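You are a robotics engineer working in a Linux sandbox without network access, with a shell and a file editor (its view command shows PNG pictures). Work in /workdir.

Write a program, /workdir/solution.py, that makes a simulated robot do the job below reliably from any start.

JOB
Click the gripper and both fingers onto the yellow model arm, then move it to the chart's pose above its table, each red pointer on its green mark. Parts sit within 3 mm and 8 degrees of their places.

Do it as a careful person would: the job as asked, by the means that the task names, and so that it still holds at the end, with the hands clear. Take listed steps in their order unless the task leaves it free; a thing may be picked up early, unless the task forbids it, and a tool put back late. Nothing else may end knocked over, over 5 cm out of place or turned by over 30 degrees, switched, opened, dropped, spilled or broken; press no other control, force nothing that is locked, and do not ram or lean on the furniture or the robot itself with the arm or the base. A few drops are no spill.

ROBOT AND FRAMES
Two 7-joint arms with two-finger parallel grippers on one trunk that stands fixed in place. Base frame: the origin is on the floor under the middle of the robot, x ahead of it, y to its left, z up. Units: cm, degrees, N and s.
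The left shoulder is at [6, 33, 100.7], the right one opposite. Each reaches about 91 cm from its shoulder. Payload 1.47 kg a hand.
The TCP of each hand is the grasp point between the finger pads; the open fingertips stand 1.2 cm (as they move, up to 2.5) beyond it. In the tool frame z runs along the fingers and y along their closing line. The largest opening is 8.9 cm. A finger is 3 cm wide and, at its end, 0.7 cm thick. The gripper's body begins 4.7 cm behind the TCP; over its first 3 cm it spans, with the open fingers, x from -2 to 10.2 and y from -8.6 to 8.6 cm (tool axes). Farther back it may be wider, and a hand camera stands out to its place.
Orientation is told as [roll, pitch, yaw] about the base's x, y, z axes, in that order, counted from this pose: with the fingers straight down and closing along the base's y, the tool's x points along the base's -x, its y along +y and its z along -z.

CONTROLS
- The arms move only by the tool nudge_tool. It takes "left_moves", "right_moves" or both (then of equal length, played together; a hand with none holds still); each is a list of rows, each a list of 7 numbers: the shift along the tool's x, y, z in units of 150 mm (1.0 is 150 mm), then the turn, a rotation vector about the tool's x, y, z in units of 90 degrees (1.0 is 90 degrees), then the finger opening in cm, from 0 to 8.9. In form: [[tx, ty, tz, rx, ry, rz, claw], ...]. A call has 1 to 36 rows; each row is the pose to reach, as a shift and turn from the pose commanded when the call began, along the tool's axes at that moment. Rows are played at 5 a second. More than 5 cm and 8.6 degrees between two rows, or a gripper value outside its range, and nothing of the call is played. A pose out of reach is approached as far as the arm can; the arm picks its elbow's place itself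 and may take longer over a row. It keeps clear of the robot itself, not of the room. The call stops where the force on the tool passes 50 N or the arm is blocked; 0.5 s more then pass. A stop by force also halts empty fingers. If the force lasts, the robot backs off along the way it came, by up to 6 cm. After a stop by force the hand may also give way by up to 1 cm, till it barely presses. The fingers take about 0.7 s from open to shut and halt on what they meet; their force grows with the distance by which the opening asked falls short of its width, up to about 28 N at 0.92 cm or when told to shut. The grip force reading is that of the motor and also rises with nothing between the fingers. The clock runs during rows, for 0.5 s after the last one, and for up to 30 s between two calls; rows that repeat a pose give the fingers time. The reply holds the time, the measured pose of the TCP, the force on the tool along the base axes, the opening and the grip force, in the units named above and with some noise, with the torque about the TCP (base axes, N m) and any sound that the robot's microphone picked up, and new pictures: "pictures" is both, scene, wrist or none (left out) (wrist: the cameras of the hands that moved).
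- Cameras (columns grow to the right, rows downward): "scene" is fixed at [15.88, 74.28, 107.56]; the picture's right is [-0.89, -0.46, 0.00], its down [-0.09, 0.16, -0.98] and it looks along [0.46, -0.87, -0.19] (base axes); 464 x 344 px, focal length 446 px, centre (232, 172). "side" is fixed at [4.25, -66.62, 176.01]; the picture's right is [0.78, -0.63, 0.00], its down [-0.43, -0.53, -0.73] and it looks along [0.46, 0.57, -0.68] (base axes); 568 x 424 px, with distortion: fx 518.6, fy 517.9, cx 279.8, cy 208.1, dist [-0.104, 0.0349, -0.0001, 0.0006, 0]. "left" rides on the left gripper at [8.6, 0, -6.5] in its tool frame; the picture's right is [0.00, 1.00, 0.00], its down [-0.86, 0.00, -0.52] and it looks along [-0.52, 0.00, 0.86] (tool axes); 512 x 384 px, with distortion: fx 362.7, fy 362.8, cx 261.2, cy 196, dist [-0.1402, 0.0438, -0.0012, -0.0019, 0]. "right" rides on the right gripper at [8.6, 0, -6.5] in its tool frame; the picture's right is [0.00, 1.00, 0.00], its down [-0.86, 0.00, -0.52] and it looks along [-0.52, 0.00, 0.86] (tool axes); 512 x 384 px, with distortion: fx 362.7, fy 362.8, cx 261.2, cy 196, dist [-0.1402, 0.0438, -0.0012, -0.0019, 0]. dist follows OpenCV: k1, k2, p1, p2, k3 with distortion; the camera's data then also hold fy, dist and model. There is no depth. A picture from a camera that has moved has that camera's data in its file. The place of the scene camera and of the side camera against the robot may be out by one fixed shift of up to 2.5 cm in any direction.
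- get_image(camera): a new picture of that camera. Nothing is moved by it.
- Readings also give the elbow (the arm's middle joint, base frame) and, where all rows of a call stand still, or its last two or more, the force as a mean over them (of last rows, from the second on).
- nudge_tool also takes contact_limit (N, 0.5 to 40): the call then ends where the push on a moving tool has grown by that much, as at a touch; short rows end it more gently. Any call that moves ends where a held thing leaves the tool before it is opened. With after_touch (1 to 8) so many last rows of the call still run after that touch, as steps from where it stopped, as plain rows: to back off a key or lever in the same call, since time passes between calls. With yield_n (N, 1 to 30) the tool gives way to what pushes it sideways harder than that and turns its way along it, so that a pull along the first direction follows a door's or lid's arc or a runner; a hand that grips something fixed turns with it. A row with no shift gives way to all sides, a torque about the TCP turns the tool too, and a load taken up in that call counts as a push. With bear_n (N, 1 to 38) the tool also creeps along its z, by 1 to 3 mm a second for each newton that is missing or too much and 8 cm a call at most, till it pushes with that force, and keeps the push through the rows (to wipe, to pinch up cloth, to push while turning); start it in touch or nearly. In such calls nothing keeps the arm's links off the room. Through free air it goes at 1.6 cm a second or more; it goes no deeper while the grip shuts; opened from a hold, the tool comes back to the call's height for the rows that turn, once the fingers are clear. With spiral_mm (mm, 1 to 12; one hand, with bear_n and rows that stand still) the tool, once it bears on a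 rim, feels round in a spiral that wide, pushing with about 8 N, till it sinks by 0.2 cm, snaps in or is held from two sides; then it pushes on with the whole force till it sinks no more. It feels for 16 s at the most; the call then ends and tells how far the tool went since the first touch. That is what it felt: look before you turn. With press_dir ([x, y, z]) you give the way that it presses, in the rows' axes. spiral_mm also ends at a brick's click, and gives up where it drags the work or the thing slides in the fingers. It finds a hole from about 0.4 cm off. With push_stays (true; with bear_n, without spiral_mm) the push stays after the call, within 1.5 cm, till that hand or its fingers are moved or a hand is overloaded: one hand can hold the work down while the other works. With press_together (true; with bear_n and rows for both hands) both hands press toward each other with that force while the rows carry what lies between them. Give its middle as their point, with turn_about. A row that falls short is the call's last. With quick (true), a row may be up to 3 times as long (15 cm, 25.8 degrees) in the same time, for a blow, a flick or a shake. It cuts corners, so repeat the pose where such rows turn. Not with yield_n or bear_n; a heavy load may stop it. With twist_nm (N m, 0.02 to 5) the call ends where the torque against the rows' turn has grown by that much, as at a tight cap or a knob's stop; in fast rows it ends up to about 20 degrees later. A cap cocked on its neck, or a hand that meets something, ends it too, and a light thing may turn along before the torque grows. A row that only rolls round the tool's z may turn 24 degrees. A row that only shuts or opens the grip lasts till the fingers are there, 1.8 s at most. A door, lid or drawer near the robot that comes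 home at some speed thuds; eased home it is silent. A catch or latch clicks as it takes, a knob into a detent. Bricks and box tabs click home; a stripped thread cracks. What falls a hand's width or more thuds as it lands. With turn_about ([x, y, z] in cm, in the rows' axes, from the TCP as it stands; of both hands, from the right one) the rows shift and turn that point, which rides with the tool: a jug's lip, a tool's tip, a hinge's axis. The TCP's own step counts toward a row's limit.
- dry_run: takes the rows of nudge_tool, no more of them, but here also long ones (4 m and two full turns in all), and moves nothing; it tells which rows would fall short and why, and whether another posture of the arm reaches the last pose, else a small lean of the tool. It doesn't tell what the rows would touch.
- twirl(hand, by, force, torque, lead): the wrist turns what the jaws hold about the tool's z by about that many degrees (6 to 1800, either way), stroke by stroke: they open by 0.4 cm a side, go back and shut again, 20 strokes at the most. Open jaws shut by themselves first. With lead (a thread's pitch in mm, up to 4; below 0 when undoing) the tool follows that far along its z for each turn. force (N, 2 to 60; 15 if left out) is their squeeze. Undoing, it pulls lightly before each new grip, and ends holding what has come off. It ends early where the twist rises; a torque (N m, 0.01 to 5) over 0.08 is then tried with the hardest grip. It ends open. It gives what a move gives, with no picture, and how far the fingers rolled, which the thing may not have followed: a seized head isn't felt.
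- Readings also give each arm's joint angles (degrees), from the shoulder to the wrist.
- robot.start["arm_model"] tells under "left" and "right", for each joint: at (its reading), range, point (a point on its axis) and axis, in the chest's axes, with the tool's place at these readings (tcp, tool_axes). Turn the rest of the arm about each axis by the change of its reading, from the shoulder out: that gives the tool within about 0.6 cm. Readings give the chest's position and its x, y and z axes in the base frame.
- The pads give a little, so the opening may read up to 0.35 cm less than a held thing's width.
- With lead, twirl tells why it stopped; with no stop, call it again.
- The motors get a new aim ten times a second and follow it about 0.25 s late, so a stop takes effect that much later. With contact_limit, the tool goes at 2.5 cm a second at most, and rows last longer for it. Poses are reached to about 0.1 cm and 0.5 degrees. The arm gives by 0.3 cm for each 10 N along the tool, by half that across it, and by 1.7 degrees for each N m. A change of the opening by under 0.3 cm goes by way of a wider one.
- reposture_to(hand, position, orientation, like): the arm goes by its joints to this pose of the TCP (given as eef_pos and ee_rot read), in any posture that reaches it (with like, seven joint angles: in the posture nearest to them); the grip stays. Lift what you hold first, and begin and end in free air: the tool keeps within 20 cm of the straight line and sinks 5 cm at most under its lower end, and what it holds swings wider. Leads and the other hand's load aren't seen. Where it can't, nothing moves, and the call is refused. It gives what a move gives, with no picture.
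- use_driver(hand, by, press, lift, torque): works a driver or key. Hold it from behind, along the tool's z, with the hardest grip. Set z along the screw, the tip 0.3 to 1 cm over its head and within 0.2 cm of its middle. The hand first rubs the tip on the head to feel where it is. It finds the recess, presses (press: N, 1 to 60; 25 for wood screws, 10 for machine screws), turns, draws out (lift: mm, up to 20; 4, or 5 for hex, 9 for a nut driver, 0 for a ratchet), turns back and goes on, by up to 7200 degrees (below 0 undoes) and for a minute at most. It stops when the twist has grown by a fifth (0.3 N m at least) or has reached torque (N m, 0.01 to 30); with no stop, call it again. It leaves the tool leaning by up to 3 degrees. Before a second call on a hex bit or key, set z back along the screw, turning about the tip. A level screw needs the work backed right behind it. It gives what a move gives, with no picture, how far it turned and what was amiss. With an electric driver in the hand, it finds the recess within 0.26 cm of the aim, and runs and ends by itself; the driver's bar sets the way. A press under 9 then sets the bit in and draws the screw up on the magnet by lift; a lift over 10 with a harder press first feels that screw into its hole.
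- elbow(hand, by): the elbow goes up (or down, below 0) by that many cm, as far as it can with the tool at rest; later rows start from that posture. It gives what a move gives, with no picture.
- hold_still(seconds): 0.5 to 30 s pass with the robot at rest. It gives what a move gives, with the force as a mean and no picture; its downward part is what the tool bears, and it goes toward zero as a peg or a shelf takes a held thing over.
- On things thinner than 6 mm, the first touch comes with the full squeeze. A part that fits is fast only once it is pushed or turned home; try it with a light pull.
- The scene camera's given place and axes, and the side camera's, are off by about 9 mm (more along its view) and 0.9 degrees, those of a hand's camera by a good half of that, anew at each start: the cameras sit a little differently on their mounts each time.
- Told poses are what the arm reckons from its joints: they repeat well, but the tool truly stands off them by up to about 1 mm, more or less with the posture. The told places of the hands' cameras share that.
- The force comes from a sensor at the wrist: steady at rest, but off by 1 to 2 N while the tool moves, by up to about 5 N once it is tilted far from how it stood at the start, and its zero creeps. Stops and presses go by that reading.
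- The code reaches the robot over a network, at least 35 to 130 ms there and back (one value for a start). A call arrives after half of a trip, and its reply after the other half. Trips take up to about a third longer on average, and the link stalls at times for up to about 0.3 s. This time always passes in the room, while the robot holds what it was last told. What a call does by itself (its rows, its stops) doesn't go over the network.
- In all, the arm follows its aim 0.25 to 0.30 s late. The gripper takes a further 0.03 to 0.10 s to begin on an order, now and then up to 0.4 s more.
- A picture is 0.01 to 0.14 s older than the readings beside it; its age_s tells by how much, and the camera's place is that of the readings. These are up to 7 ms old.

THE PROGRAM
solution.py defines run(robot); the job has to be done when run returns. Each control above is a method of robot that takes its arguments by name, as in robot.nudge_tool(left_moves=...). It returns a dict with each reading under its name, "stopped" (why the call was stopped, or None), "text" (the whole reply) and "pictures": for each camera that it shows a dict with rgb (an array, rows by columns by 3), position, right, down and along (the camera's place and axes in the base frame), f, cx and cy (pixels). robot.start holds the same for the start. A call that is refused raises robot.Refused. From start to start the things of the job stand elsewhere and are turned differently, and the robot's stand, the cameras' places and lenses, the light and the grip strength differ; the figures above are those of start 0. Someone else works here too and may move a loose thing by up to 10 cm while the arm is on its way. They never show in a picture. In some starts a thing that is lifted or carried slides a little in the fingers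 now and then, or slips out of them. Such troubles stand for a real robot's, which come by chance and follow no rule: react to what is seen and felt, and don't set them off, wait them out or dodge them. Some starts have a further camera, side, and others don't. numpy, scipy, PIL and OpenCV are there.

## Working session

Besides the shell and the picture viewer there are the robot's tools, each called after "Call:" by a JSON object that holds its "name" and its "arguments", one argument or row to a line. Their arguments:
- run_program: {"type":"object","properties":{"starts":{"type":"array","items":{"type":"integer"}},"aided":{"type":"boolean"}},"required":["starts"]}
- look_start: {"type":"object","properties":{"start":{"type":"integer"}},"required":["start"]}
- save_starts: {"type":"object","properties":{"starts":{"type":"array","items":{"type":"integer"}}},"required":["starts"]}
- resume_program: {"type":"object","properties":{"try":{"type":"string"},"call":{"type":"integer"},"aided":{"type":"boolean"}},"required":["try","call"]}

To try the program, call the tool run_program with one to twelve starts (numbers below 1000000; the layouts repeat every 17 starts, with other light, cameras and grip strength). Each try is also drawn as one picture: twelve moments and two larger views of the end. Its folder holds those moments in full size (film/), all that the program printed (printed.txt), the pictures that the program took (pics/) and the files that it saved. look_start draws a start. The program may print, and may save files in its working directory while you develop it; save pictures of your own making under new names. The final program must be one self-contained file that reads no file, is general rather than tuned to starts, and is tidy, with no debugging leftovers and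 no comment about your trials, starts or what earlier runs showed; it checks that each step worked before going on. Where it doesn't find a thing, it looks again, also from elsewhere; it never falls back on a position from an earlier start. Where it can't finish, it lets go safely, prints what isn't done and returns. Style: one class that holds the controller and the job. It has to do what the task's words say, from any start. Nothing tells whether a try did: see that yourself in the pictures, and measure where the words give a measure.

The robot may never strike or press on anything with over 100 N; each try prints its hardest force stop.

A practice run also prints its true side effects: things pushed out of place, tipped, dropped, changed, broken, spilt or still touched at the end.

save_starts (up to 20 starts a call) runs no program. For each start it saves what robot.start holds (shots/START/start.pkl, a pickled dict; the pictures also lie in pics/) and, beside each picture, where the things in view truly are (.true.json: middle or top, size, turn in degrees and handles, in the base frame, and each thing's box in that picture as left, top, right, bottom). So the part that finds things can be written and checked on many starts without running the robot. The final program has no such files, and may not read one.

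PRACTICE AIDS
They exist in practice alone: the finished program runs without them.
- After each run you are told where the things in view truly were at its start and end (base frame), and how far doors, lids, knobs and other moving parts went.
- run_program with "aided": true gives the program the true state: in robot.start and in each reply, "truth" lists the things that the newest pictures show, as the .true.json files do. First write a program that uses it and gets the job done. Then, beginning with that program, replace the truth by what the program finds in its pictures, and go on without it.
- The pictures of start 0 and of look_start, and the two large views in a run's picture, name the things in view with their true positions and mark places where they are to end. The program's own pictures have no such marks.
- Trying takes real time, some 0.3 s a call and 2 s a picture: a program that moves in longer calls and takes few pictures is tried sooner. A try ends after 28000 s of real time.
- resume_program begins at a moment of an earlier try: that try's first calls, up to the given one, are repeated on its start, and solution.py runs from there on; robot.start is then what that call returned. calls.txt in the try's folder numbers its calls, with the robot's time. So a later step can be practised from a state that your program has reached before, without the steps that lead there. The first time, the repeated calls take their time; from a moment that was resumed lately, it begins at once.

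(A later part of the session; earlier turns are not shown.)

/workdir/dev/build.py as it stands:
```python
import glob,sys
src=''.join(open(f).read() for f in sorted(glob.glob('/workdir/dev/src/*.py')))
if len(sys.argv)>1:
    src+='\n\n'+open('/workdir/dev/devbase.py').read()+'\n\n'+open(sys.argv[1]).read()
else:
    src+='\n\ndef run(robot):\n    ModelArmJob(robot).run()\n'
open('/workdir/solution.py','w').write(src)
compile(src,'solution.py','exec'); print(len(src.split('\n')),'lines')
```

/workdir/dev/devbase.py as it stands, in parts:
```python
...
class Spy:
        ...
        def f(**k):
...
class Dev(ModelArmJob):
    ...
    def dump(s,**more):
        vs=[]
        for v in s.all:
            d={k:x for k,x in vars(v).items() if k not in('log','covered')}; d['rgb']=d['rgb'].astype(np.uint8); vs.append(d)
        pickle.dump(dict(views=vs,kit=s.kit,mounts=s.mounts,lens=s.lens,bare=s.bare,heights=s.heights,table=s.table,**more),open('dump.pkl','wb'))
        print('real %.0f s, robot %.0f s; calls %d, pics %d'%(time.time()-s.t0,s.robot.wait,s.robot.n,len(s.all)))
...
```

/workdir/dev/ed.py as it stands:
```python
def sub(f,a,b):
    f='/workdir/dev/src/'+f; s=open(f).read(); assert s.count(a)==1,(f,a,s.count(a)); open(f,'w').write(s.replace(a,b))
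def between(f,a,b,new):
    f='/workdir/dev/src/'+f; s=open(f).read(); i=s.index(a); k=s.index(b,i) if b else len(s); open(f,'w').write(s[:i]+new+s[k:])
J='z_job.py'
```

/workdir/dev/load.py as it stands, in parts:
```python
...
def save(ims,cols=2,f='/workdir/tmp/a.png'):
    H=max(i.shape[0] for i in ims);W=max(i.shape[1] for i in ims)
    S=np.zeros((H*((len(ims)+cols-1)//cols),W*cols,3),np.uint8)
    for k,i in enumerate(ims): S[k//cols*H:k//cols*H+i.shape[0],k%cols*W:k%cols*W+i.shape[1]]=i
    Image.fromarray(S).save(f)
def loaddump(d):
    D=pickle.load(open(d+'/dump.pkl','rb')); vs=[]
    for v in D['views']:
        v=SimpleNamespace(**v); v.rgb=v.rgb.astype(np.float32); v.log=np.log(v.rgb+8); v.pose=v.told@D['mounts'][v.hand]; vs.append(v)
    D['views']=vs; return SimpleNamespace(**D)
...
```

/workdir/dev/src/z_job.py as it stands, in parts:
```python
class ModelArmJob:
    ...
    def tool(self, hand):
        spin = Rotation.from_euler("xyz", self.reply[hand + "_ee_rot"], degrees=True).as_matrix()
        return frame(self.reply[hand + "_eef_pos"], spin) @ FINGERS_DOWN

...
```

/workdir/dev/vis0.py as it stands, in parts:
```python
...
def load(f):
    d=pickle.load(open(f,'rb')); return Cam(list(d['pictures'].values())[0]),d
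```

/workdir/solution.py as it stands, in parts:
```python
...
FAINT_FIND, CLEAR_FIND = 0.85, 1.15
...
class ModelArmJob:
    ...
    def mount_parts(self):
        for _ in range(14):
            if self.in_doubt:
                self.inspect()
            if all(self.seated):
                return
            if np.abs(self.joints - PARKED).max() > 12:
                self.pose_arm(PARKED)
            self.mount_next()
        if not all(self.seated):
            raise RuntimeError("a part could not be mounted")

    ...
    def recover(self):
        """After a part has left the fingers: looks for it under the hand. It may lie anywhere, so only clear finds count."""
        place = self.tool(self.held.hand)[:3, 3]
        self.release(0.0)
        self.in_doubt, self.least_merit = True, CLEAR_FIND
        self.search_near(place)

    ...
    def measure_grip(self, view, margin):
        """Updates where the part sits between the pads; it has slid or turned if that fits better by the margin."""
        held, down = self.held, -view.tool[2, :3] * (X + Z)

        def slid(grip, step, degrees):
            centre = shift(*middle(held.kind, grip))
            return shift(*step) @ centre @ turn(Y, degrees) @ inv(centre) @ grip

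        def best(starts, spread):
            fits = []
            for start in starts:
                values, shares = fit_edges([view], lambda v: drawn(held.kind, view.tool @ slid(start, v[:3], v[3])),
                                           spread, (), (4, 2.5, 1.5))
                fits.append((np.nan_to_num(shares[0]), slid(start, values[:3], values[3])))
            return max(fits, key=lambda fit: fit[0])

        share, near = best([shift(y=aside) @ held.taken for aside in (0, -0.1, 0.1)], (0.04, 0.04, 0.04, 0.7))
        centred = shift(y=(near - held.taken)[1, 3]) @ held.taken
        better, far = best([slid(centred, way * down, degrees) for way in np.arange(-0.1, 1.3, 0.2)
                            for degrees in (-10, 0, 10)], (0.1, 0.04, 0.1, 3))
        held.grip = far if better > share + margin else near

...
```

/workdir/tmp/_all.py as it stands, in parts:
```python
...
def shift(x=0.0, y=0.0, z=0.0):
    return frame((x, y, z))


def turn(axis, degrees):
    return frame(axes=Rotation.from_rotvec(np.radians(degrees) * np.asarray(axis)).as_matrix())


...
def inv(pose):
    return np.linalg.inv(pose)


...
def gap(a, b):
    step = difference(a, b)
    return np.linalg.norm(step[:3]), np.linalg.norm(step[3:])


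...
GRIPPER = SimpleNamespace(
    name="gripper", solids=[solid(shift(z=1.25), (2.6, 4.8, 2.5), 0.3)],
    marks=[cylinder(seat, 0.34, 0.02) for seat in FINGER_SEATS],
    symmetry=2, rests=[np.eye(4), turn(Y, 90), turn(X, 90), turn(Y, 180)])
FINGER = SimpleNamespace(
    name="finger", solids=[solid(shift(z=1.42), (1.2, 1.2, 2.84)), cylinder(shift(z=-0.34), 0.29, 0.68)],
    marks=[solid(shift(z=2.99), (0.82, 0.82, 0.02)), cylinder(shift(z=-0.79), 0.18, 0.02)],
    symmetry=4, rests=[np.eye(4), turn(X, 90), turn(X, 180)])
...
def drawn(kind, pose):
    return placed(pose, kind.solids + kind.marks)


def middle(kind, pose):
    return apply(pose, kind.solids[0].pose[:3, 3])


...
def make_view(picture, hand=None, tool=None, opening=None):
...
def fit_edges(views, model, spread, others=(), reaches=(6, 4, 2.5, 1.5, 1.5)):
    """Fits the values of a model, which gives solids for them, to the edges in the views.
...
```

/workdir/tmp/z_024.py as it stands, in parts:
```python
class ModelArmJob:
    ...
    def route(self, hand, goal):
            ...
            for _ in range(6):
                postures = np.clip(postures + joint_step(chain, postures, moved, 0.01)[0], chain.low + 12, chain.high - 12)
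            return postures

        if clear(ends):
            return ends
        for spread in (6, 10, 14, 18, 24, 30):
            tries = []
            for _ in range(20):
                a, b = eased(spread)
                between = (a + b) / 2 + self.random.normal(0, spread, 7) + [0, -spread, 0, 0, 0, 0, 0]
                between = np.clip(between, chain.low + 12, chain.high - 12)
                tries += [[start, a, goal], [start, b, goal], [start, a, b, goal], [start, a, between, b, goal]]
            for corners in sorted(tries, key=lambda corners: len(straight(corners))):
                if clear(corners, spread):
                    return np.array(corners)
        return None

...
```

View /workdir/tmp/s84.png

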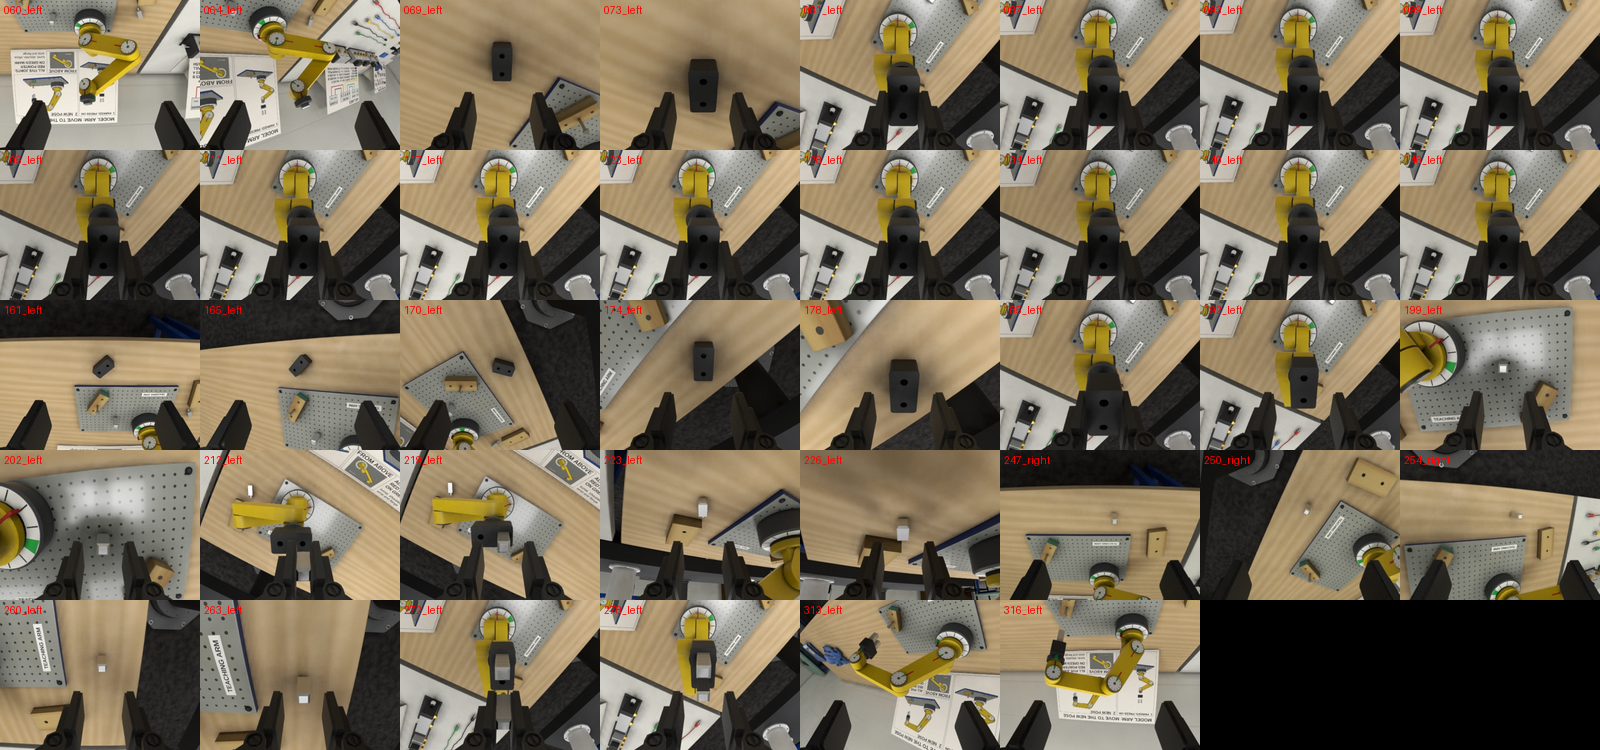

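```bash
cd /workdir; grep -v "heard" runs/035_start85/log.txt | cut -c1-230 | head -70; echo; grep -v heard runs/035_start84/log.txt | cut -c1-200 | head -14; sed -n 55,125p runs/034_start84/calls.txt | awk '{printf "%s %s %s | ", $1,$2,substr($4,1,5)} END {print ""}'
```

```text
survey [2-46 v9 cpu 3] (array([66.37,  5.27, 75.05]), 10)
take_stock [46-46 v9 cpu 5] gripper [-20.75 -12.58] z1.0 m1.62 err [-0.09  0.09  0.07] tilt 0/0 | parts block [-8.74 14.78] z1.0 m1.47 err [-0.08  0.05  0.08] tilt 0/0 | finger [-17.71   3.23] z1.0 m1.26 err [-0.04  0.11  0.02] ti
parts_seen [52-52 v11 cpu 0] ([False, False, False], array([0.12, 0.07, 0.03]))
inspect [46-52 v11 cpu 0] (array([ 30.41, -60.45, 120.38, -59.82,   0.28]), [30.0, -60.0, 120.0, -60.0, 0.0], array([-62.  ,  92.43, -61.  , 149.  ,  87.45]))
read_goal [46-52 v11 cpu 0] [-30.  30.  60.  90.  90.]
take_stock [72-72 v16 cpu 1] parts block [-8.74 14.78] z1.0 m1.47 err [-0.08  0.05  0.08] tilt 0/0 | finger [-17.71   3.23] z1.0 m1.26 err [-0.04  0.11  0.02] tilt 0/0 | gripper [-22.59  -6.11] z1.0 m1.65 err [-0.03  0.06 -0.01] t
search_near [60-72 v16 cpu 2] 
pick [52-72 v16 cpu 2] (False, 'left', 'total 1.2 lean 15 open 4.8', array([0.77, 0.8 , 0.77]), None)
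pick [72-82 v18 cpu 0] (True, 'left', 'total 1.0 lean 15 open 4.8', array([0.82]), 2.59)
measure_grip [87-87 v19 cpu 0] (array([1.92]), array([0.04, 0.09, 0.04]), 'err [-0.07 -0.02  0.06] tilt 3/2')
measure_seat [87-87 v19 cpu 0] (0, (array([-0.  , -0.02,  0.  ,  0.02,  0.  ]), array([0.6])))
parts_seen [93-93 v20 cpu 0] ([True, False, False], array([0.76, 0.03, 0.18]))
seat [82-93 v20 cpu 1] [True, False, False]
pick [93-105 v22 cpu 1] (True, 'left', 'total 2.3 lean 30 open 3.4', array([0.62]), 1.2)
take_stock [125-125 v25 cpu 0] parts block [-8.74 14.78] z1.0 m1.47 err [-0.08  0.05  0.08] tilt 0/0 | finger [-3.84 -5.36] z0.0 m1.41 err [-0.09 -0.05  0.06] tilt 90/90
search_near [109-125 v25 cpu 2] 
recover [107-125 v25 cpu 2] 
put_down [107-125 v25 cpu 2] 
seat [105-125 v25 cpu 2] [True, False, False]
parts_seen [131-131 v27 cpu 0] ([True, False, False], array([0.78, 0.08, 0.08]))
inspect [125-131 v27 cpu 2] (array([ 30.27, -60.43, 120.3 , -60.24,   1.55]), [30.0, -60.0, 120.0, -61.0, -0.0], array([-62.  ,  92.  , -62.48, 149.53,  86.14]))
pick [131-148 v29 cpu 0] (True, 'right', 'total 6.8 lean 15 open 2.4', array([0.63]), 1.2)
measure_grip [154-154 v30 cpu 0] (array([-0.05]), array([ 0.05, -0.17,  0.07]), 'err [-0.15  0.13  0.02] tilt 1/1')
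measure_seat [154-154 v30 cpu 0] (1, (array([-0.19, -0.05, -0.03, -0.17, -1.69]), array([0.47])))
parts_seen [160-160 v31 cpu 0] ([True, True, False], array([0.85, 0.48, 0.06]))
seat [148-160 v31 cpu 1] [True, True, False]
take_stock [205-205 v41 cpu 1] parts block [-8.74 14.78] z1.0 m1.47 err [-0.08  0.05  0.08] tilt 0/0
take_stock [220-220 v44 cpu 0] parts block [-8.74 14.78] z1.0 m1.47 err [-0.08  0.05  0.08] tilt 0/0
search_near [205-220 v44 cpu 1] 
take_stock [240-240 v47 cpu 0] parts block [-8.74 14.78] z1.0 m1.47 err [-0.08  0.05  0.08] tilt 0/0
search_near [220-240 v47 cpu 1] 
take_stock [255-255 v50 cpu 0] parts block [-8.74 14.78] z1.0 m1.47 err [-0.08  0.05  0.08] tilt 0/0
search_near [240-255 v50 cpu 1] 
take_stock [267-267 v53 cpu 0] parts block [-8.74 14.78] z1.0 m1.47 err [-0.08  0.05  0.08] tilt 0/0
search_near [255-267 v53 cpu 1] 
take_stock [277-277 v56 cpu 0] parts block [-8.74 14.78] z1.0 m1.47 
search_near [267-277 v56 cpu 0] 
take_stock [286-286 v59 cpu 0] parts block [-8.74 14.78] z1.0 m1.47 
search_near [277-286 v59 cpu 0] 
find_again [160-286 v59 cpu 7] 
parts_seen [294-294 v61 cpu 0] ([True, True, False], array([0.76, 0.5 , 0.07]))
inspect [286-294 v61 cpu 2] (array([ 29.99, -60.6 , 120.34, -59.39,   2.39]), [30.0, -60.0, 120.0, -60.2, 0.3], array([-61.48,  90.48, -62.52, 148.  ,  87.19]))
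take_stock [336-336 v71 cpu 1] parts block [-8.74 14.78] z1.0 m1.47 err [-0.08  0.05  0.08] tilt 0/0
take_stock [352-352 v74 cpu 0] parts block [-8.74 14.78] z1.0 m1.47 err [-0.08  0.05  0.08] tilt 0/0 | finger [ 9.46 20.64] z1.0 m1.12 err [-0.07  0.02 -0.  ] tilt 0/0
search_near [336-352 v74 cpu 1] 
find_again [294-352 v74 cpu 4] 
pick [352-363 v76 cpu 0] (True, 'left', 'total 0.5 lean 15 open 3.4', array([0.46]), 1.2)
   [368 nudge_tool] ["stopped in row 27 (left hand): the force on the tool changed by as much as was asked; the commanded pose now lies on the row's lin"]
take_stock [382-382 v79 cpu 0] parts block [-8.74 14.78] z1.0 m1.47 err [-0.08  0.05  0.08] tilt 0/0 | finger [-19.98 -14.04] z1.0 m1.27 err [-0.01  0.04 -0.01] tilt 0/0
search_near [370-382 v79 cpu 1] 
put_down [363-382 v79 cpu 2] 
shift_part [352-382 v79 cpu 3] 
pick [382-395 v81 cpu 0] (True, 'left', 'total 5.6 lean 60 open 3.4', array([0.5]), 1.2)
measure_grip [402-402 v82 cpu 0] (array([-0.21]), array([0.04, 0.02, 0.02]), 'err [-0.07  0.04  0.03] tilt 1/1')
measure_seat [402-402 v82 cpu 0] (2, (array([ 0.03, -0.05,  0.  ,  0.22, -0.21]), array([0.29])))
parts_seen [408-408 v83 cpu 0] ([True, True, True], array([0.75, 0.5 , 0.76]))
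seat [395-408 v83 cpu 1] [True, True, True]
turn_joints [408-416 v83 cpu 1] (True, 4, array([ 29.99, -60.6 , 120.34, -59.39,  90.  ]), [30.0, -60.0, 119.8, -60.2, 89.0])
turn_joints [416-426 v83 cpu 1] (True, 3, array([-30.,  30.,  60.,  90.,  90.]), [-30.1, 29.8, 60.2, 89.5, 90.0])
parts_seen [437-437 v85 cpu 0] ([True, True, True], array([0.53, 0.62, 0.68]))
inspect [426-437 v85 cpu 4] (array([-29.62,  29.39,  61.58,  88.37,  91.29]), [-30.1, 29.8, 60.2, 89.5, 90.0], array([-1.1 , -2.82, -0.11, -1.41,  1.  ]))
check [437-437 v85 cpu 0] True

survey [2-47 v9 cpu 3] (array([61.39, 10.19, 74.95]), 10)
take_stock [47-47 v9 cpu 6] gripper [-13.75 -30.5 ] z1.0 m1.69 err [-0.16  0.09 -0.02] tilt 0/0 | parts block [-11.51  14.13] z1.0 m1.39 err [ 0.07  0.11 -0.1 ] tilt 0/0 | finger [-4.36 13.48] z0.0 m1
parts_seen [54-54 v11 cpu 0] ([False, False, False], array([0.13, 0.09, 0.06]))
inspect [47-54 v11 cpu 0] (array([ 29.75, -59.93, 119.84, -59.84,   0.02]), [30.0, -60.0, 120.0, -60.0, 0.0], array([-59.  ,  89.  , -60.52, 149.57,  90.29]))
read_goal [47-54 v11 cpu 0] [-30.  30.  60.  90.  90.]
pick [54-64 v13 cpu 0] (True, 'left', 'total 1.4 lean 0 open 4.8', array([0.88]), 2.58)
measure_grip [68-68 v14 cpu 0] (array([-0.08]), array([ 0.05, -0.04,  0.01]), 'err [-0.04  0.06 -0.09] tilt 0/0')
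measure_seat [68-68 v14 cpu 0] (0, (array([ 0.06,  0.05,  0.01, -0.15,  0.07]), array([0.58])))
parts_seen [74-74 v15 cpu 0] ([True, False, False], array([0.89, 0.02, 0.05]))
seat [64-74 v15 cpu 1] [True, False, False]
pick [74-87 v17 cpu 1] (True, 'left', 'total 1.7 lean 15 open 3.4', array([0.61]), 1.19)
measure_grip [92-92 v18 cpu 0] (array([0.23]), array([0.  , 0.14, 0.01]), 'err [ 0.1  -0.05 -0.13] tilt 0/0')
measure_seat [92-92 v18 cpu 0] (1, (array([ 0.08,  0.01, -0.03, -0.22, -7.53]), array([0.69])))
parts_seen [98-98 v19 cpu 0] ([True, True, False], array([0.67, 0.79, 0.16]))
55 74.1 repos | 56 75.7 nudge | 57 76.5 nudge | 58 76.6 get_i | 59 79.9 nudge | 60 80.7 nudge | 61 80.8 get_i | 62 82.7 nudge | 63 84.3 nudge | 64 86.5 nudge | 65 88.8 repos | 66 89.8 repos | 67 90.6 nudge | 68 90.6 get_i | 69 92.1 nudge | 70 94.1 nudge | 71 95.3 nudge | 72 96.1 nudge | 73 96.2 get_i | 74 98.1 nudge | 75 100.0 nudge | 76 101.2 nudge | 77 102.0 nudge | 78 102.1 get_i | 79 104.0 nudge | 80 105.8 nudge | 81 107.0 nudge | 82 107.8 nudge | 83 107.8 get_i | 84 109.7 nudge | 85 111.6 nudge | 86 112.8 nudge | 87 113.6 nudge | 88 113.7 get_i | 89 115.6 nudge | 90 117.4 nudge | 91 118.6 nudge | 92 119.4 nudge | 93 119.5 get_i | 94 121.3 nudge | 95 123.4 nudge | 96 124.6 nudge | 97 125.4 nudge | 98 125.4 get_i | 99 127.3 nudge | 100 129.2 nudge | 101 130.4 nudge | 102 131.2 nudge | 103 131.3 get_i | 104 133.2 nudge | 105 135.2 nudge | 106 136.4 nudge | 107 137.2 nudge | 108 137.2 get_i | 109 139.0 nudge | 110 140.9 nudge | 111 142.2 nudge | 112 143.0 nudge | 113 143.0 get_i | 114 144.9 nudge | 115 146.8 nudge | 116 148.0 nudge | 117 148.8 nudge | 118 148.9 get_i | 119 150.7 nudge | 120 153.6 nudge | 121 155.0 nudge | 122 155.8 nudge | 123 155.9 get_i | 124 157.8 nudge | 125 159.7 nudge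 | 
```

```bash
cd /workdir; python3 - <<'EOF'
import numpy as np
from PIL import Image, ImageDraw
fs=['073','081','087','146','178','185']
im=Image.new('RGB',(3*520,2*620))
for i,n in enumerate(fs):
    p=Image.open(f'runs/034_start84/pics/{n}_left.png').convert('RGB').crop((130,74,390,384)).resize((520,620),Image.BICUBIC)
    p=Image.fromarray((255*(np.asarray(p)/255.)**0.6).astype(np.uint8))
    ImageDraw.Draw(p).text((4,4),n,fill='red'); im.paste(p,(i%3*520,i//3*620))
im.save('tmp/s84b.png')
EOF
```

```text
(no output)
```

View /workdir/tmp/s84b.png

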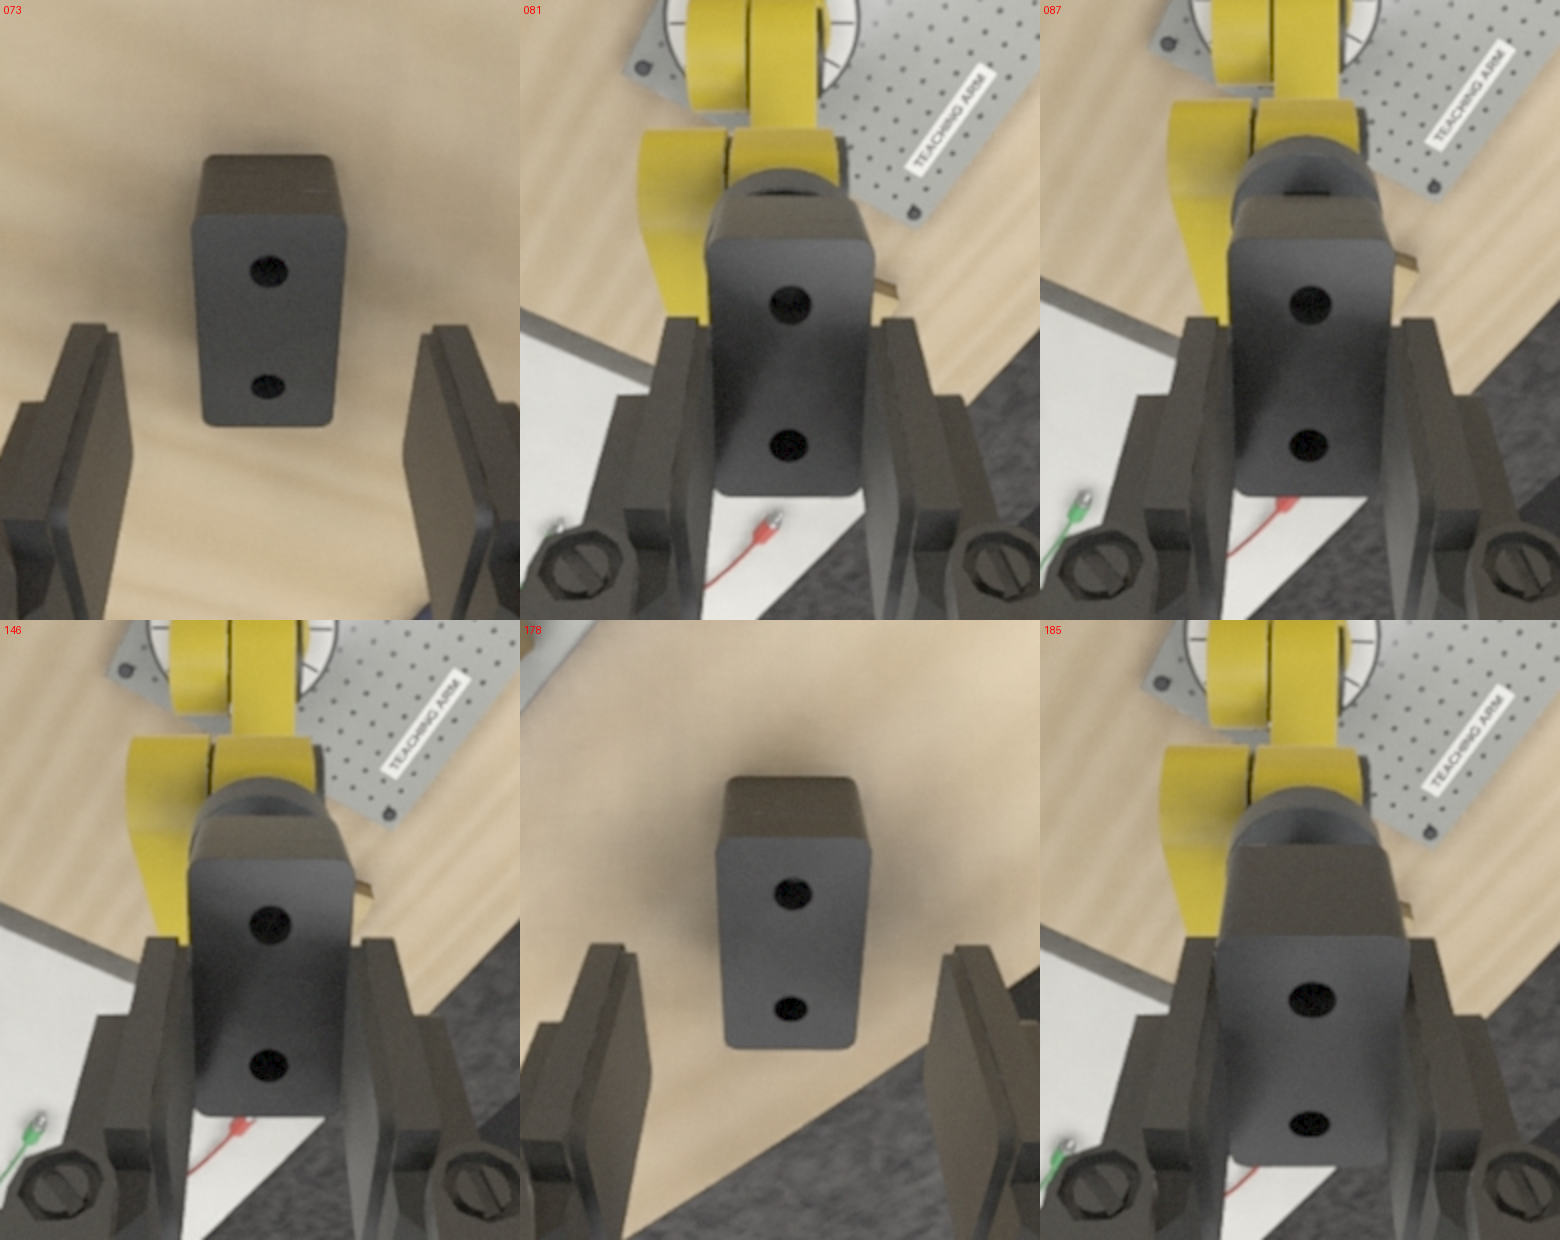

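```bash
cd /workdir/dev; cat ../runs/034_start84/pics/081_left.json | head -c 700; echo; cat > /tmp/q.py <<'EOF'
from load import *
import json
D=loaddump('/workdir/runs/035_start84')
def V(n,w):
    d=json.load(open(f'/workdir/runs/034_start84/pics/{n}_left.json')); d['rgb']=np.asarray(Image.open(f'/workdir/runs/034_start84/pics/{n}_left.png').convert('RGB'))
    v=make_view(d,'left',None,w); v.tool=v.told@inv(D.lens['left']); v.pose=v.told@D.mounts['left']; return v
g=[v for v in D.views if v.held and v.held[0]=='gripper'][0].held[1]
print(g)
ims=[]
for n in ('081','087','146','185'):
    view=V(n,2.58)
    def slid(grip, step, degrees):
        centre = shift(*middle(GRIPPER, grip))
        return shift(*step) @ centre @ turn(Y, degrees) @ inv(centre) @ grip
    res=[]
    for x in np.arange(-0.8,0.81,0.4):
      for z in np.arange(-0.4,1.7,0.4):
        for deg in (-30,-20,-10,0,10,20,30):
            st=slid(g,(x,0,z),deg)
            val,sh=fit_edges([view],lambda v: drawn(GRIPPER,view.tool@slid(st,v[:3],v[3])),(0.3,0.05,0.3,6),(),(4,2.5,1.5))
            res.append((sh[0],x+val[0],val[1],z+val[2],deg+val[3]))
    res.sort(reverse=True); print(n,'tool z',view.tool[:3,2],view.tool[:3,3]); print(np.array(res[:5]))
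    down=-view.tool[2,:3]*(X+Z); res=[]
    for way in np.arange(-0.1,1.3,0.2):
        for deg in (-10,0,10):
            st=slid(g,way*down,deg)
            val,sh=fit_edges([view],lambda v: drawn(GRIPPER,view.tool@slid(st,v[:3],v[3])),(0.1,0.04,0.1,3),(),(4,2.5,1.5))
            res.append((sh[0],*(way*down+val[:3]),deg+val[3]))
    res.sort(reverse=True); print('as the program does'); print(np.array(res[:4]))
EOF
PYTHONPATH=. python3 /tmp/q.py
```

```text
{"position": [64.59, 2.42, 111.3], "right": [-0.8701, -0.4929, -0.0019], "down": [-0.4226, 0.744, 0.5176], "along": [-0.2537, 0.4511, -0.8556], "f": 362.7, "cx": 261.2, "cy": 196.0, "fy": 362.8, "dist": [-0.1402, 0.0438, -0.0012, -0.0019, 0], "model": "radial", "age_s": 0.092}Traceback (most recent call last):
  File "/tmp/q.py", line 1, in <module>
    from load import *
  File "/workdir/dev/load.py", line 5, in <module>
    exec(compile(_src,'/workdir/tmp/_all.py','exec'))
    ~~~~^^^^^^^^^^^^^^^^^^^^^^^^^^^^^^^^^^^^^^^^^^^^^
  File "/workdir/tmp/_all.py", line 5, in <module>
    import cv2
ModuleNotFoundError: No module named 'cv2'
```

```bash
cd /workdir/dev; cat > t29.py <<'EOF'
from load import *
from multiprocessing import Pool
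import time
def one(d):
    out=[]
    try: D=loaddump(d)
    except Exception as e: return out
    prev=None
    for i,view in enumerate(D.views):
        if not view.held or view.tag!='seat': prev=None; continue
        if prev is not None: continue
        prev=1
        kind=GRIPPER if view.held[0]=='gripper' else FINGER; g=view.held[1]
        down=-view.tool[2,:3]*(X+Z)
        def slid(grip, step, degrees):
            centre = shift(*middle(kind, grip))
            return shift(*step) @ centre @ turn(Y, degrees) @ inv(centre) @ grip
        def fit(st,sp):
            val,sh=fit_edges([view],lambda v: drawn(kind,view.tool@slid(st,v[:3],v[3])),sp,(),(4,2.5,1.5))
            return np.nan_to_num(sh[0]),slid(st,val[:3],val[3])
        share,near=max([fit(shift(y=a)@g,(0.04,0.04,0.04,0.7)) for a in (0,-.1,.1)],key=lambda f:f[0])
        c=shift(y=(near-g)[1,3])@g
        t=time.time()
        F=[(w,dg,*fit(slid(c,w*down,dg),(0.1,0.04,0.1,3))) for w in np.arange(-0.1,2.0,0.2) for dg in (-20,-10,0,10,20)]
        t=time.time()-t
        old=max([f for f in F if f[0]<1.35 and abs(f[1])<15],key=lambda f:f[2]); new=max(F,key=lambda f:f[2])
        ds=lambda f:'%.2f (%.2f cm %.0f deg)'%(f[2],np.linalg.norm(middle(kind,f[3])-middle(kind,near)),gap(near,f[3])[1])
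        out.append((new is not old,old[2]-share,'%s v%d %s near %.2f old %s new %s t%.1f'%(d[-11:],i,kind.name,share,ds(old),ds(new),t)))
    return out
ds=[d for r in ('030','031','033','035','027','028','025','024') for d in sorted(glob.glob(f'/workdir/runs/{r}_*')) if os.path.exists(d+'/dump.pkl')]
with Pool(4) as p: R=sum(p.map(one,ds),[])
print(len(R))
for ch,m,s in R:
    if ch or m>0.1: print('CHANGED' if ch else '       ',s)
EOF
nproc; OMP_NUM_THREADS=1 timeout 560 python3 t29.py
```

```text
2
131
        030_start70 v37 finger near 0.47 old 0.61 (0.33 cm 1 deg) new 0.61 (0.33 cm 1 deg) t1.1
        /031_start7 v18 finger near 0.43 old 0.72 (0.14 cm 1 deg) new 0.72 (0.14 cm 1 deg) t1.1
        033_start79 v14 gripper near 0.70 old 0.82 (0.03 cm 0 deg) new 0.82 (0.03 cm 0 deg) t1.1
CHANGED 027_start50 v18 finger near 0.37 old 0.44 (0.07 cm 11 deg) new 0.48 (0.13 cm 20 deg) t1.2
        027_start61 v34 finger near 0.68 old 0.79 (0.07 cm 3 deg) new 0.79 (0.07 cm 3 deg) t1.0
        024_start45 v14 gripper near 0.47 old 0.77 (0.24 cm 6 deg) new 0.77 (0.24 cm 6 deg) t1.4
        024_start47 v14 gripper near 0.25 old 0.58 (0.15 cm 0 deg) new 0.58 (0.15 cm 0 deg) t1.2
```

```bash
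cd /workdir/dev; cat > p1.py <<'EOF'
from ed import *
sub(J, """for way in np.arange(-0.1, 1.3, 0.2)
                            for degrees in (-10, 0, 10)]""", """for way in np.arange(-0.1, 2.0, 0.2)
                            for degrees in range(-20, 21, 10)]""")
sub(J, "self.in_doubt, self.least_merit = True, CLEAR_FIND", "self.in_doubt, self.least_merit, self.setbacks = True, CLEAR_FIND, 0")
sub(J, """        for _ in range(14):
            if self.in_doubt:""", """        for _ in range(20):
            if self.in_doubt:""")
EOF
python3 p1.py; python3 build.py; cp ../solution.py ../tmp/clean_036.py; diff ../tmp/clean_034.py ../solution.py
```

```text
1836 lines
996c996
<         for _ in range(14):
---
>         for _ in range(20):
1485c1485
<         self.in_doubt, self.least_merit = True, CLEAR_FIND
---
>         self.in_doubt, self.least_merit, self.setbacks = True, CLEAR_FIND, 0
1652,1653c1652,1653
<         better, far = best([slid(centred, way * down, degrees) for way in np.arange(-0.1, 1.3, 0.2)
<                             for degrees in (-10, 0, 10)], (0.1, 0.04, 0.1, 3))
---
>         better, far = best([slid(centred, way * down, degrees) for way in np.arange(-0.1, 2.0, 0.2)
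>                             for degrees in range(-20, 21, 10)], (0.1, 0.04, 0.1, 3))
```

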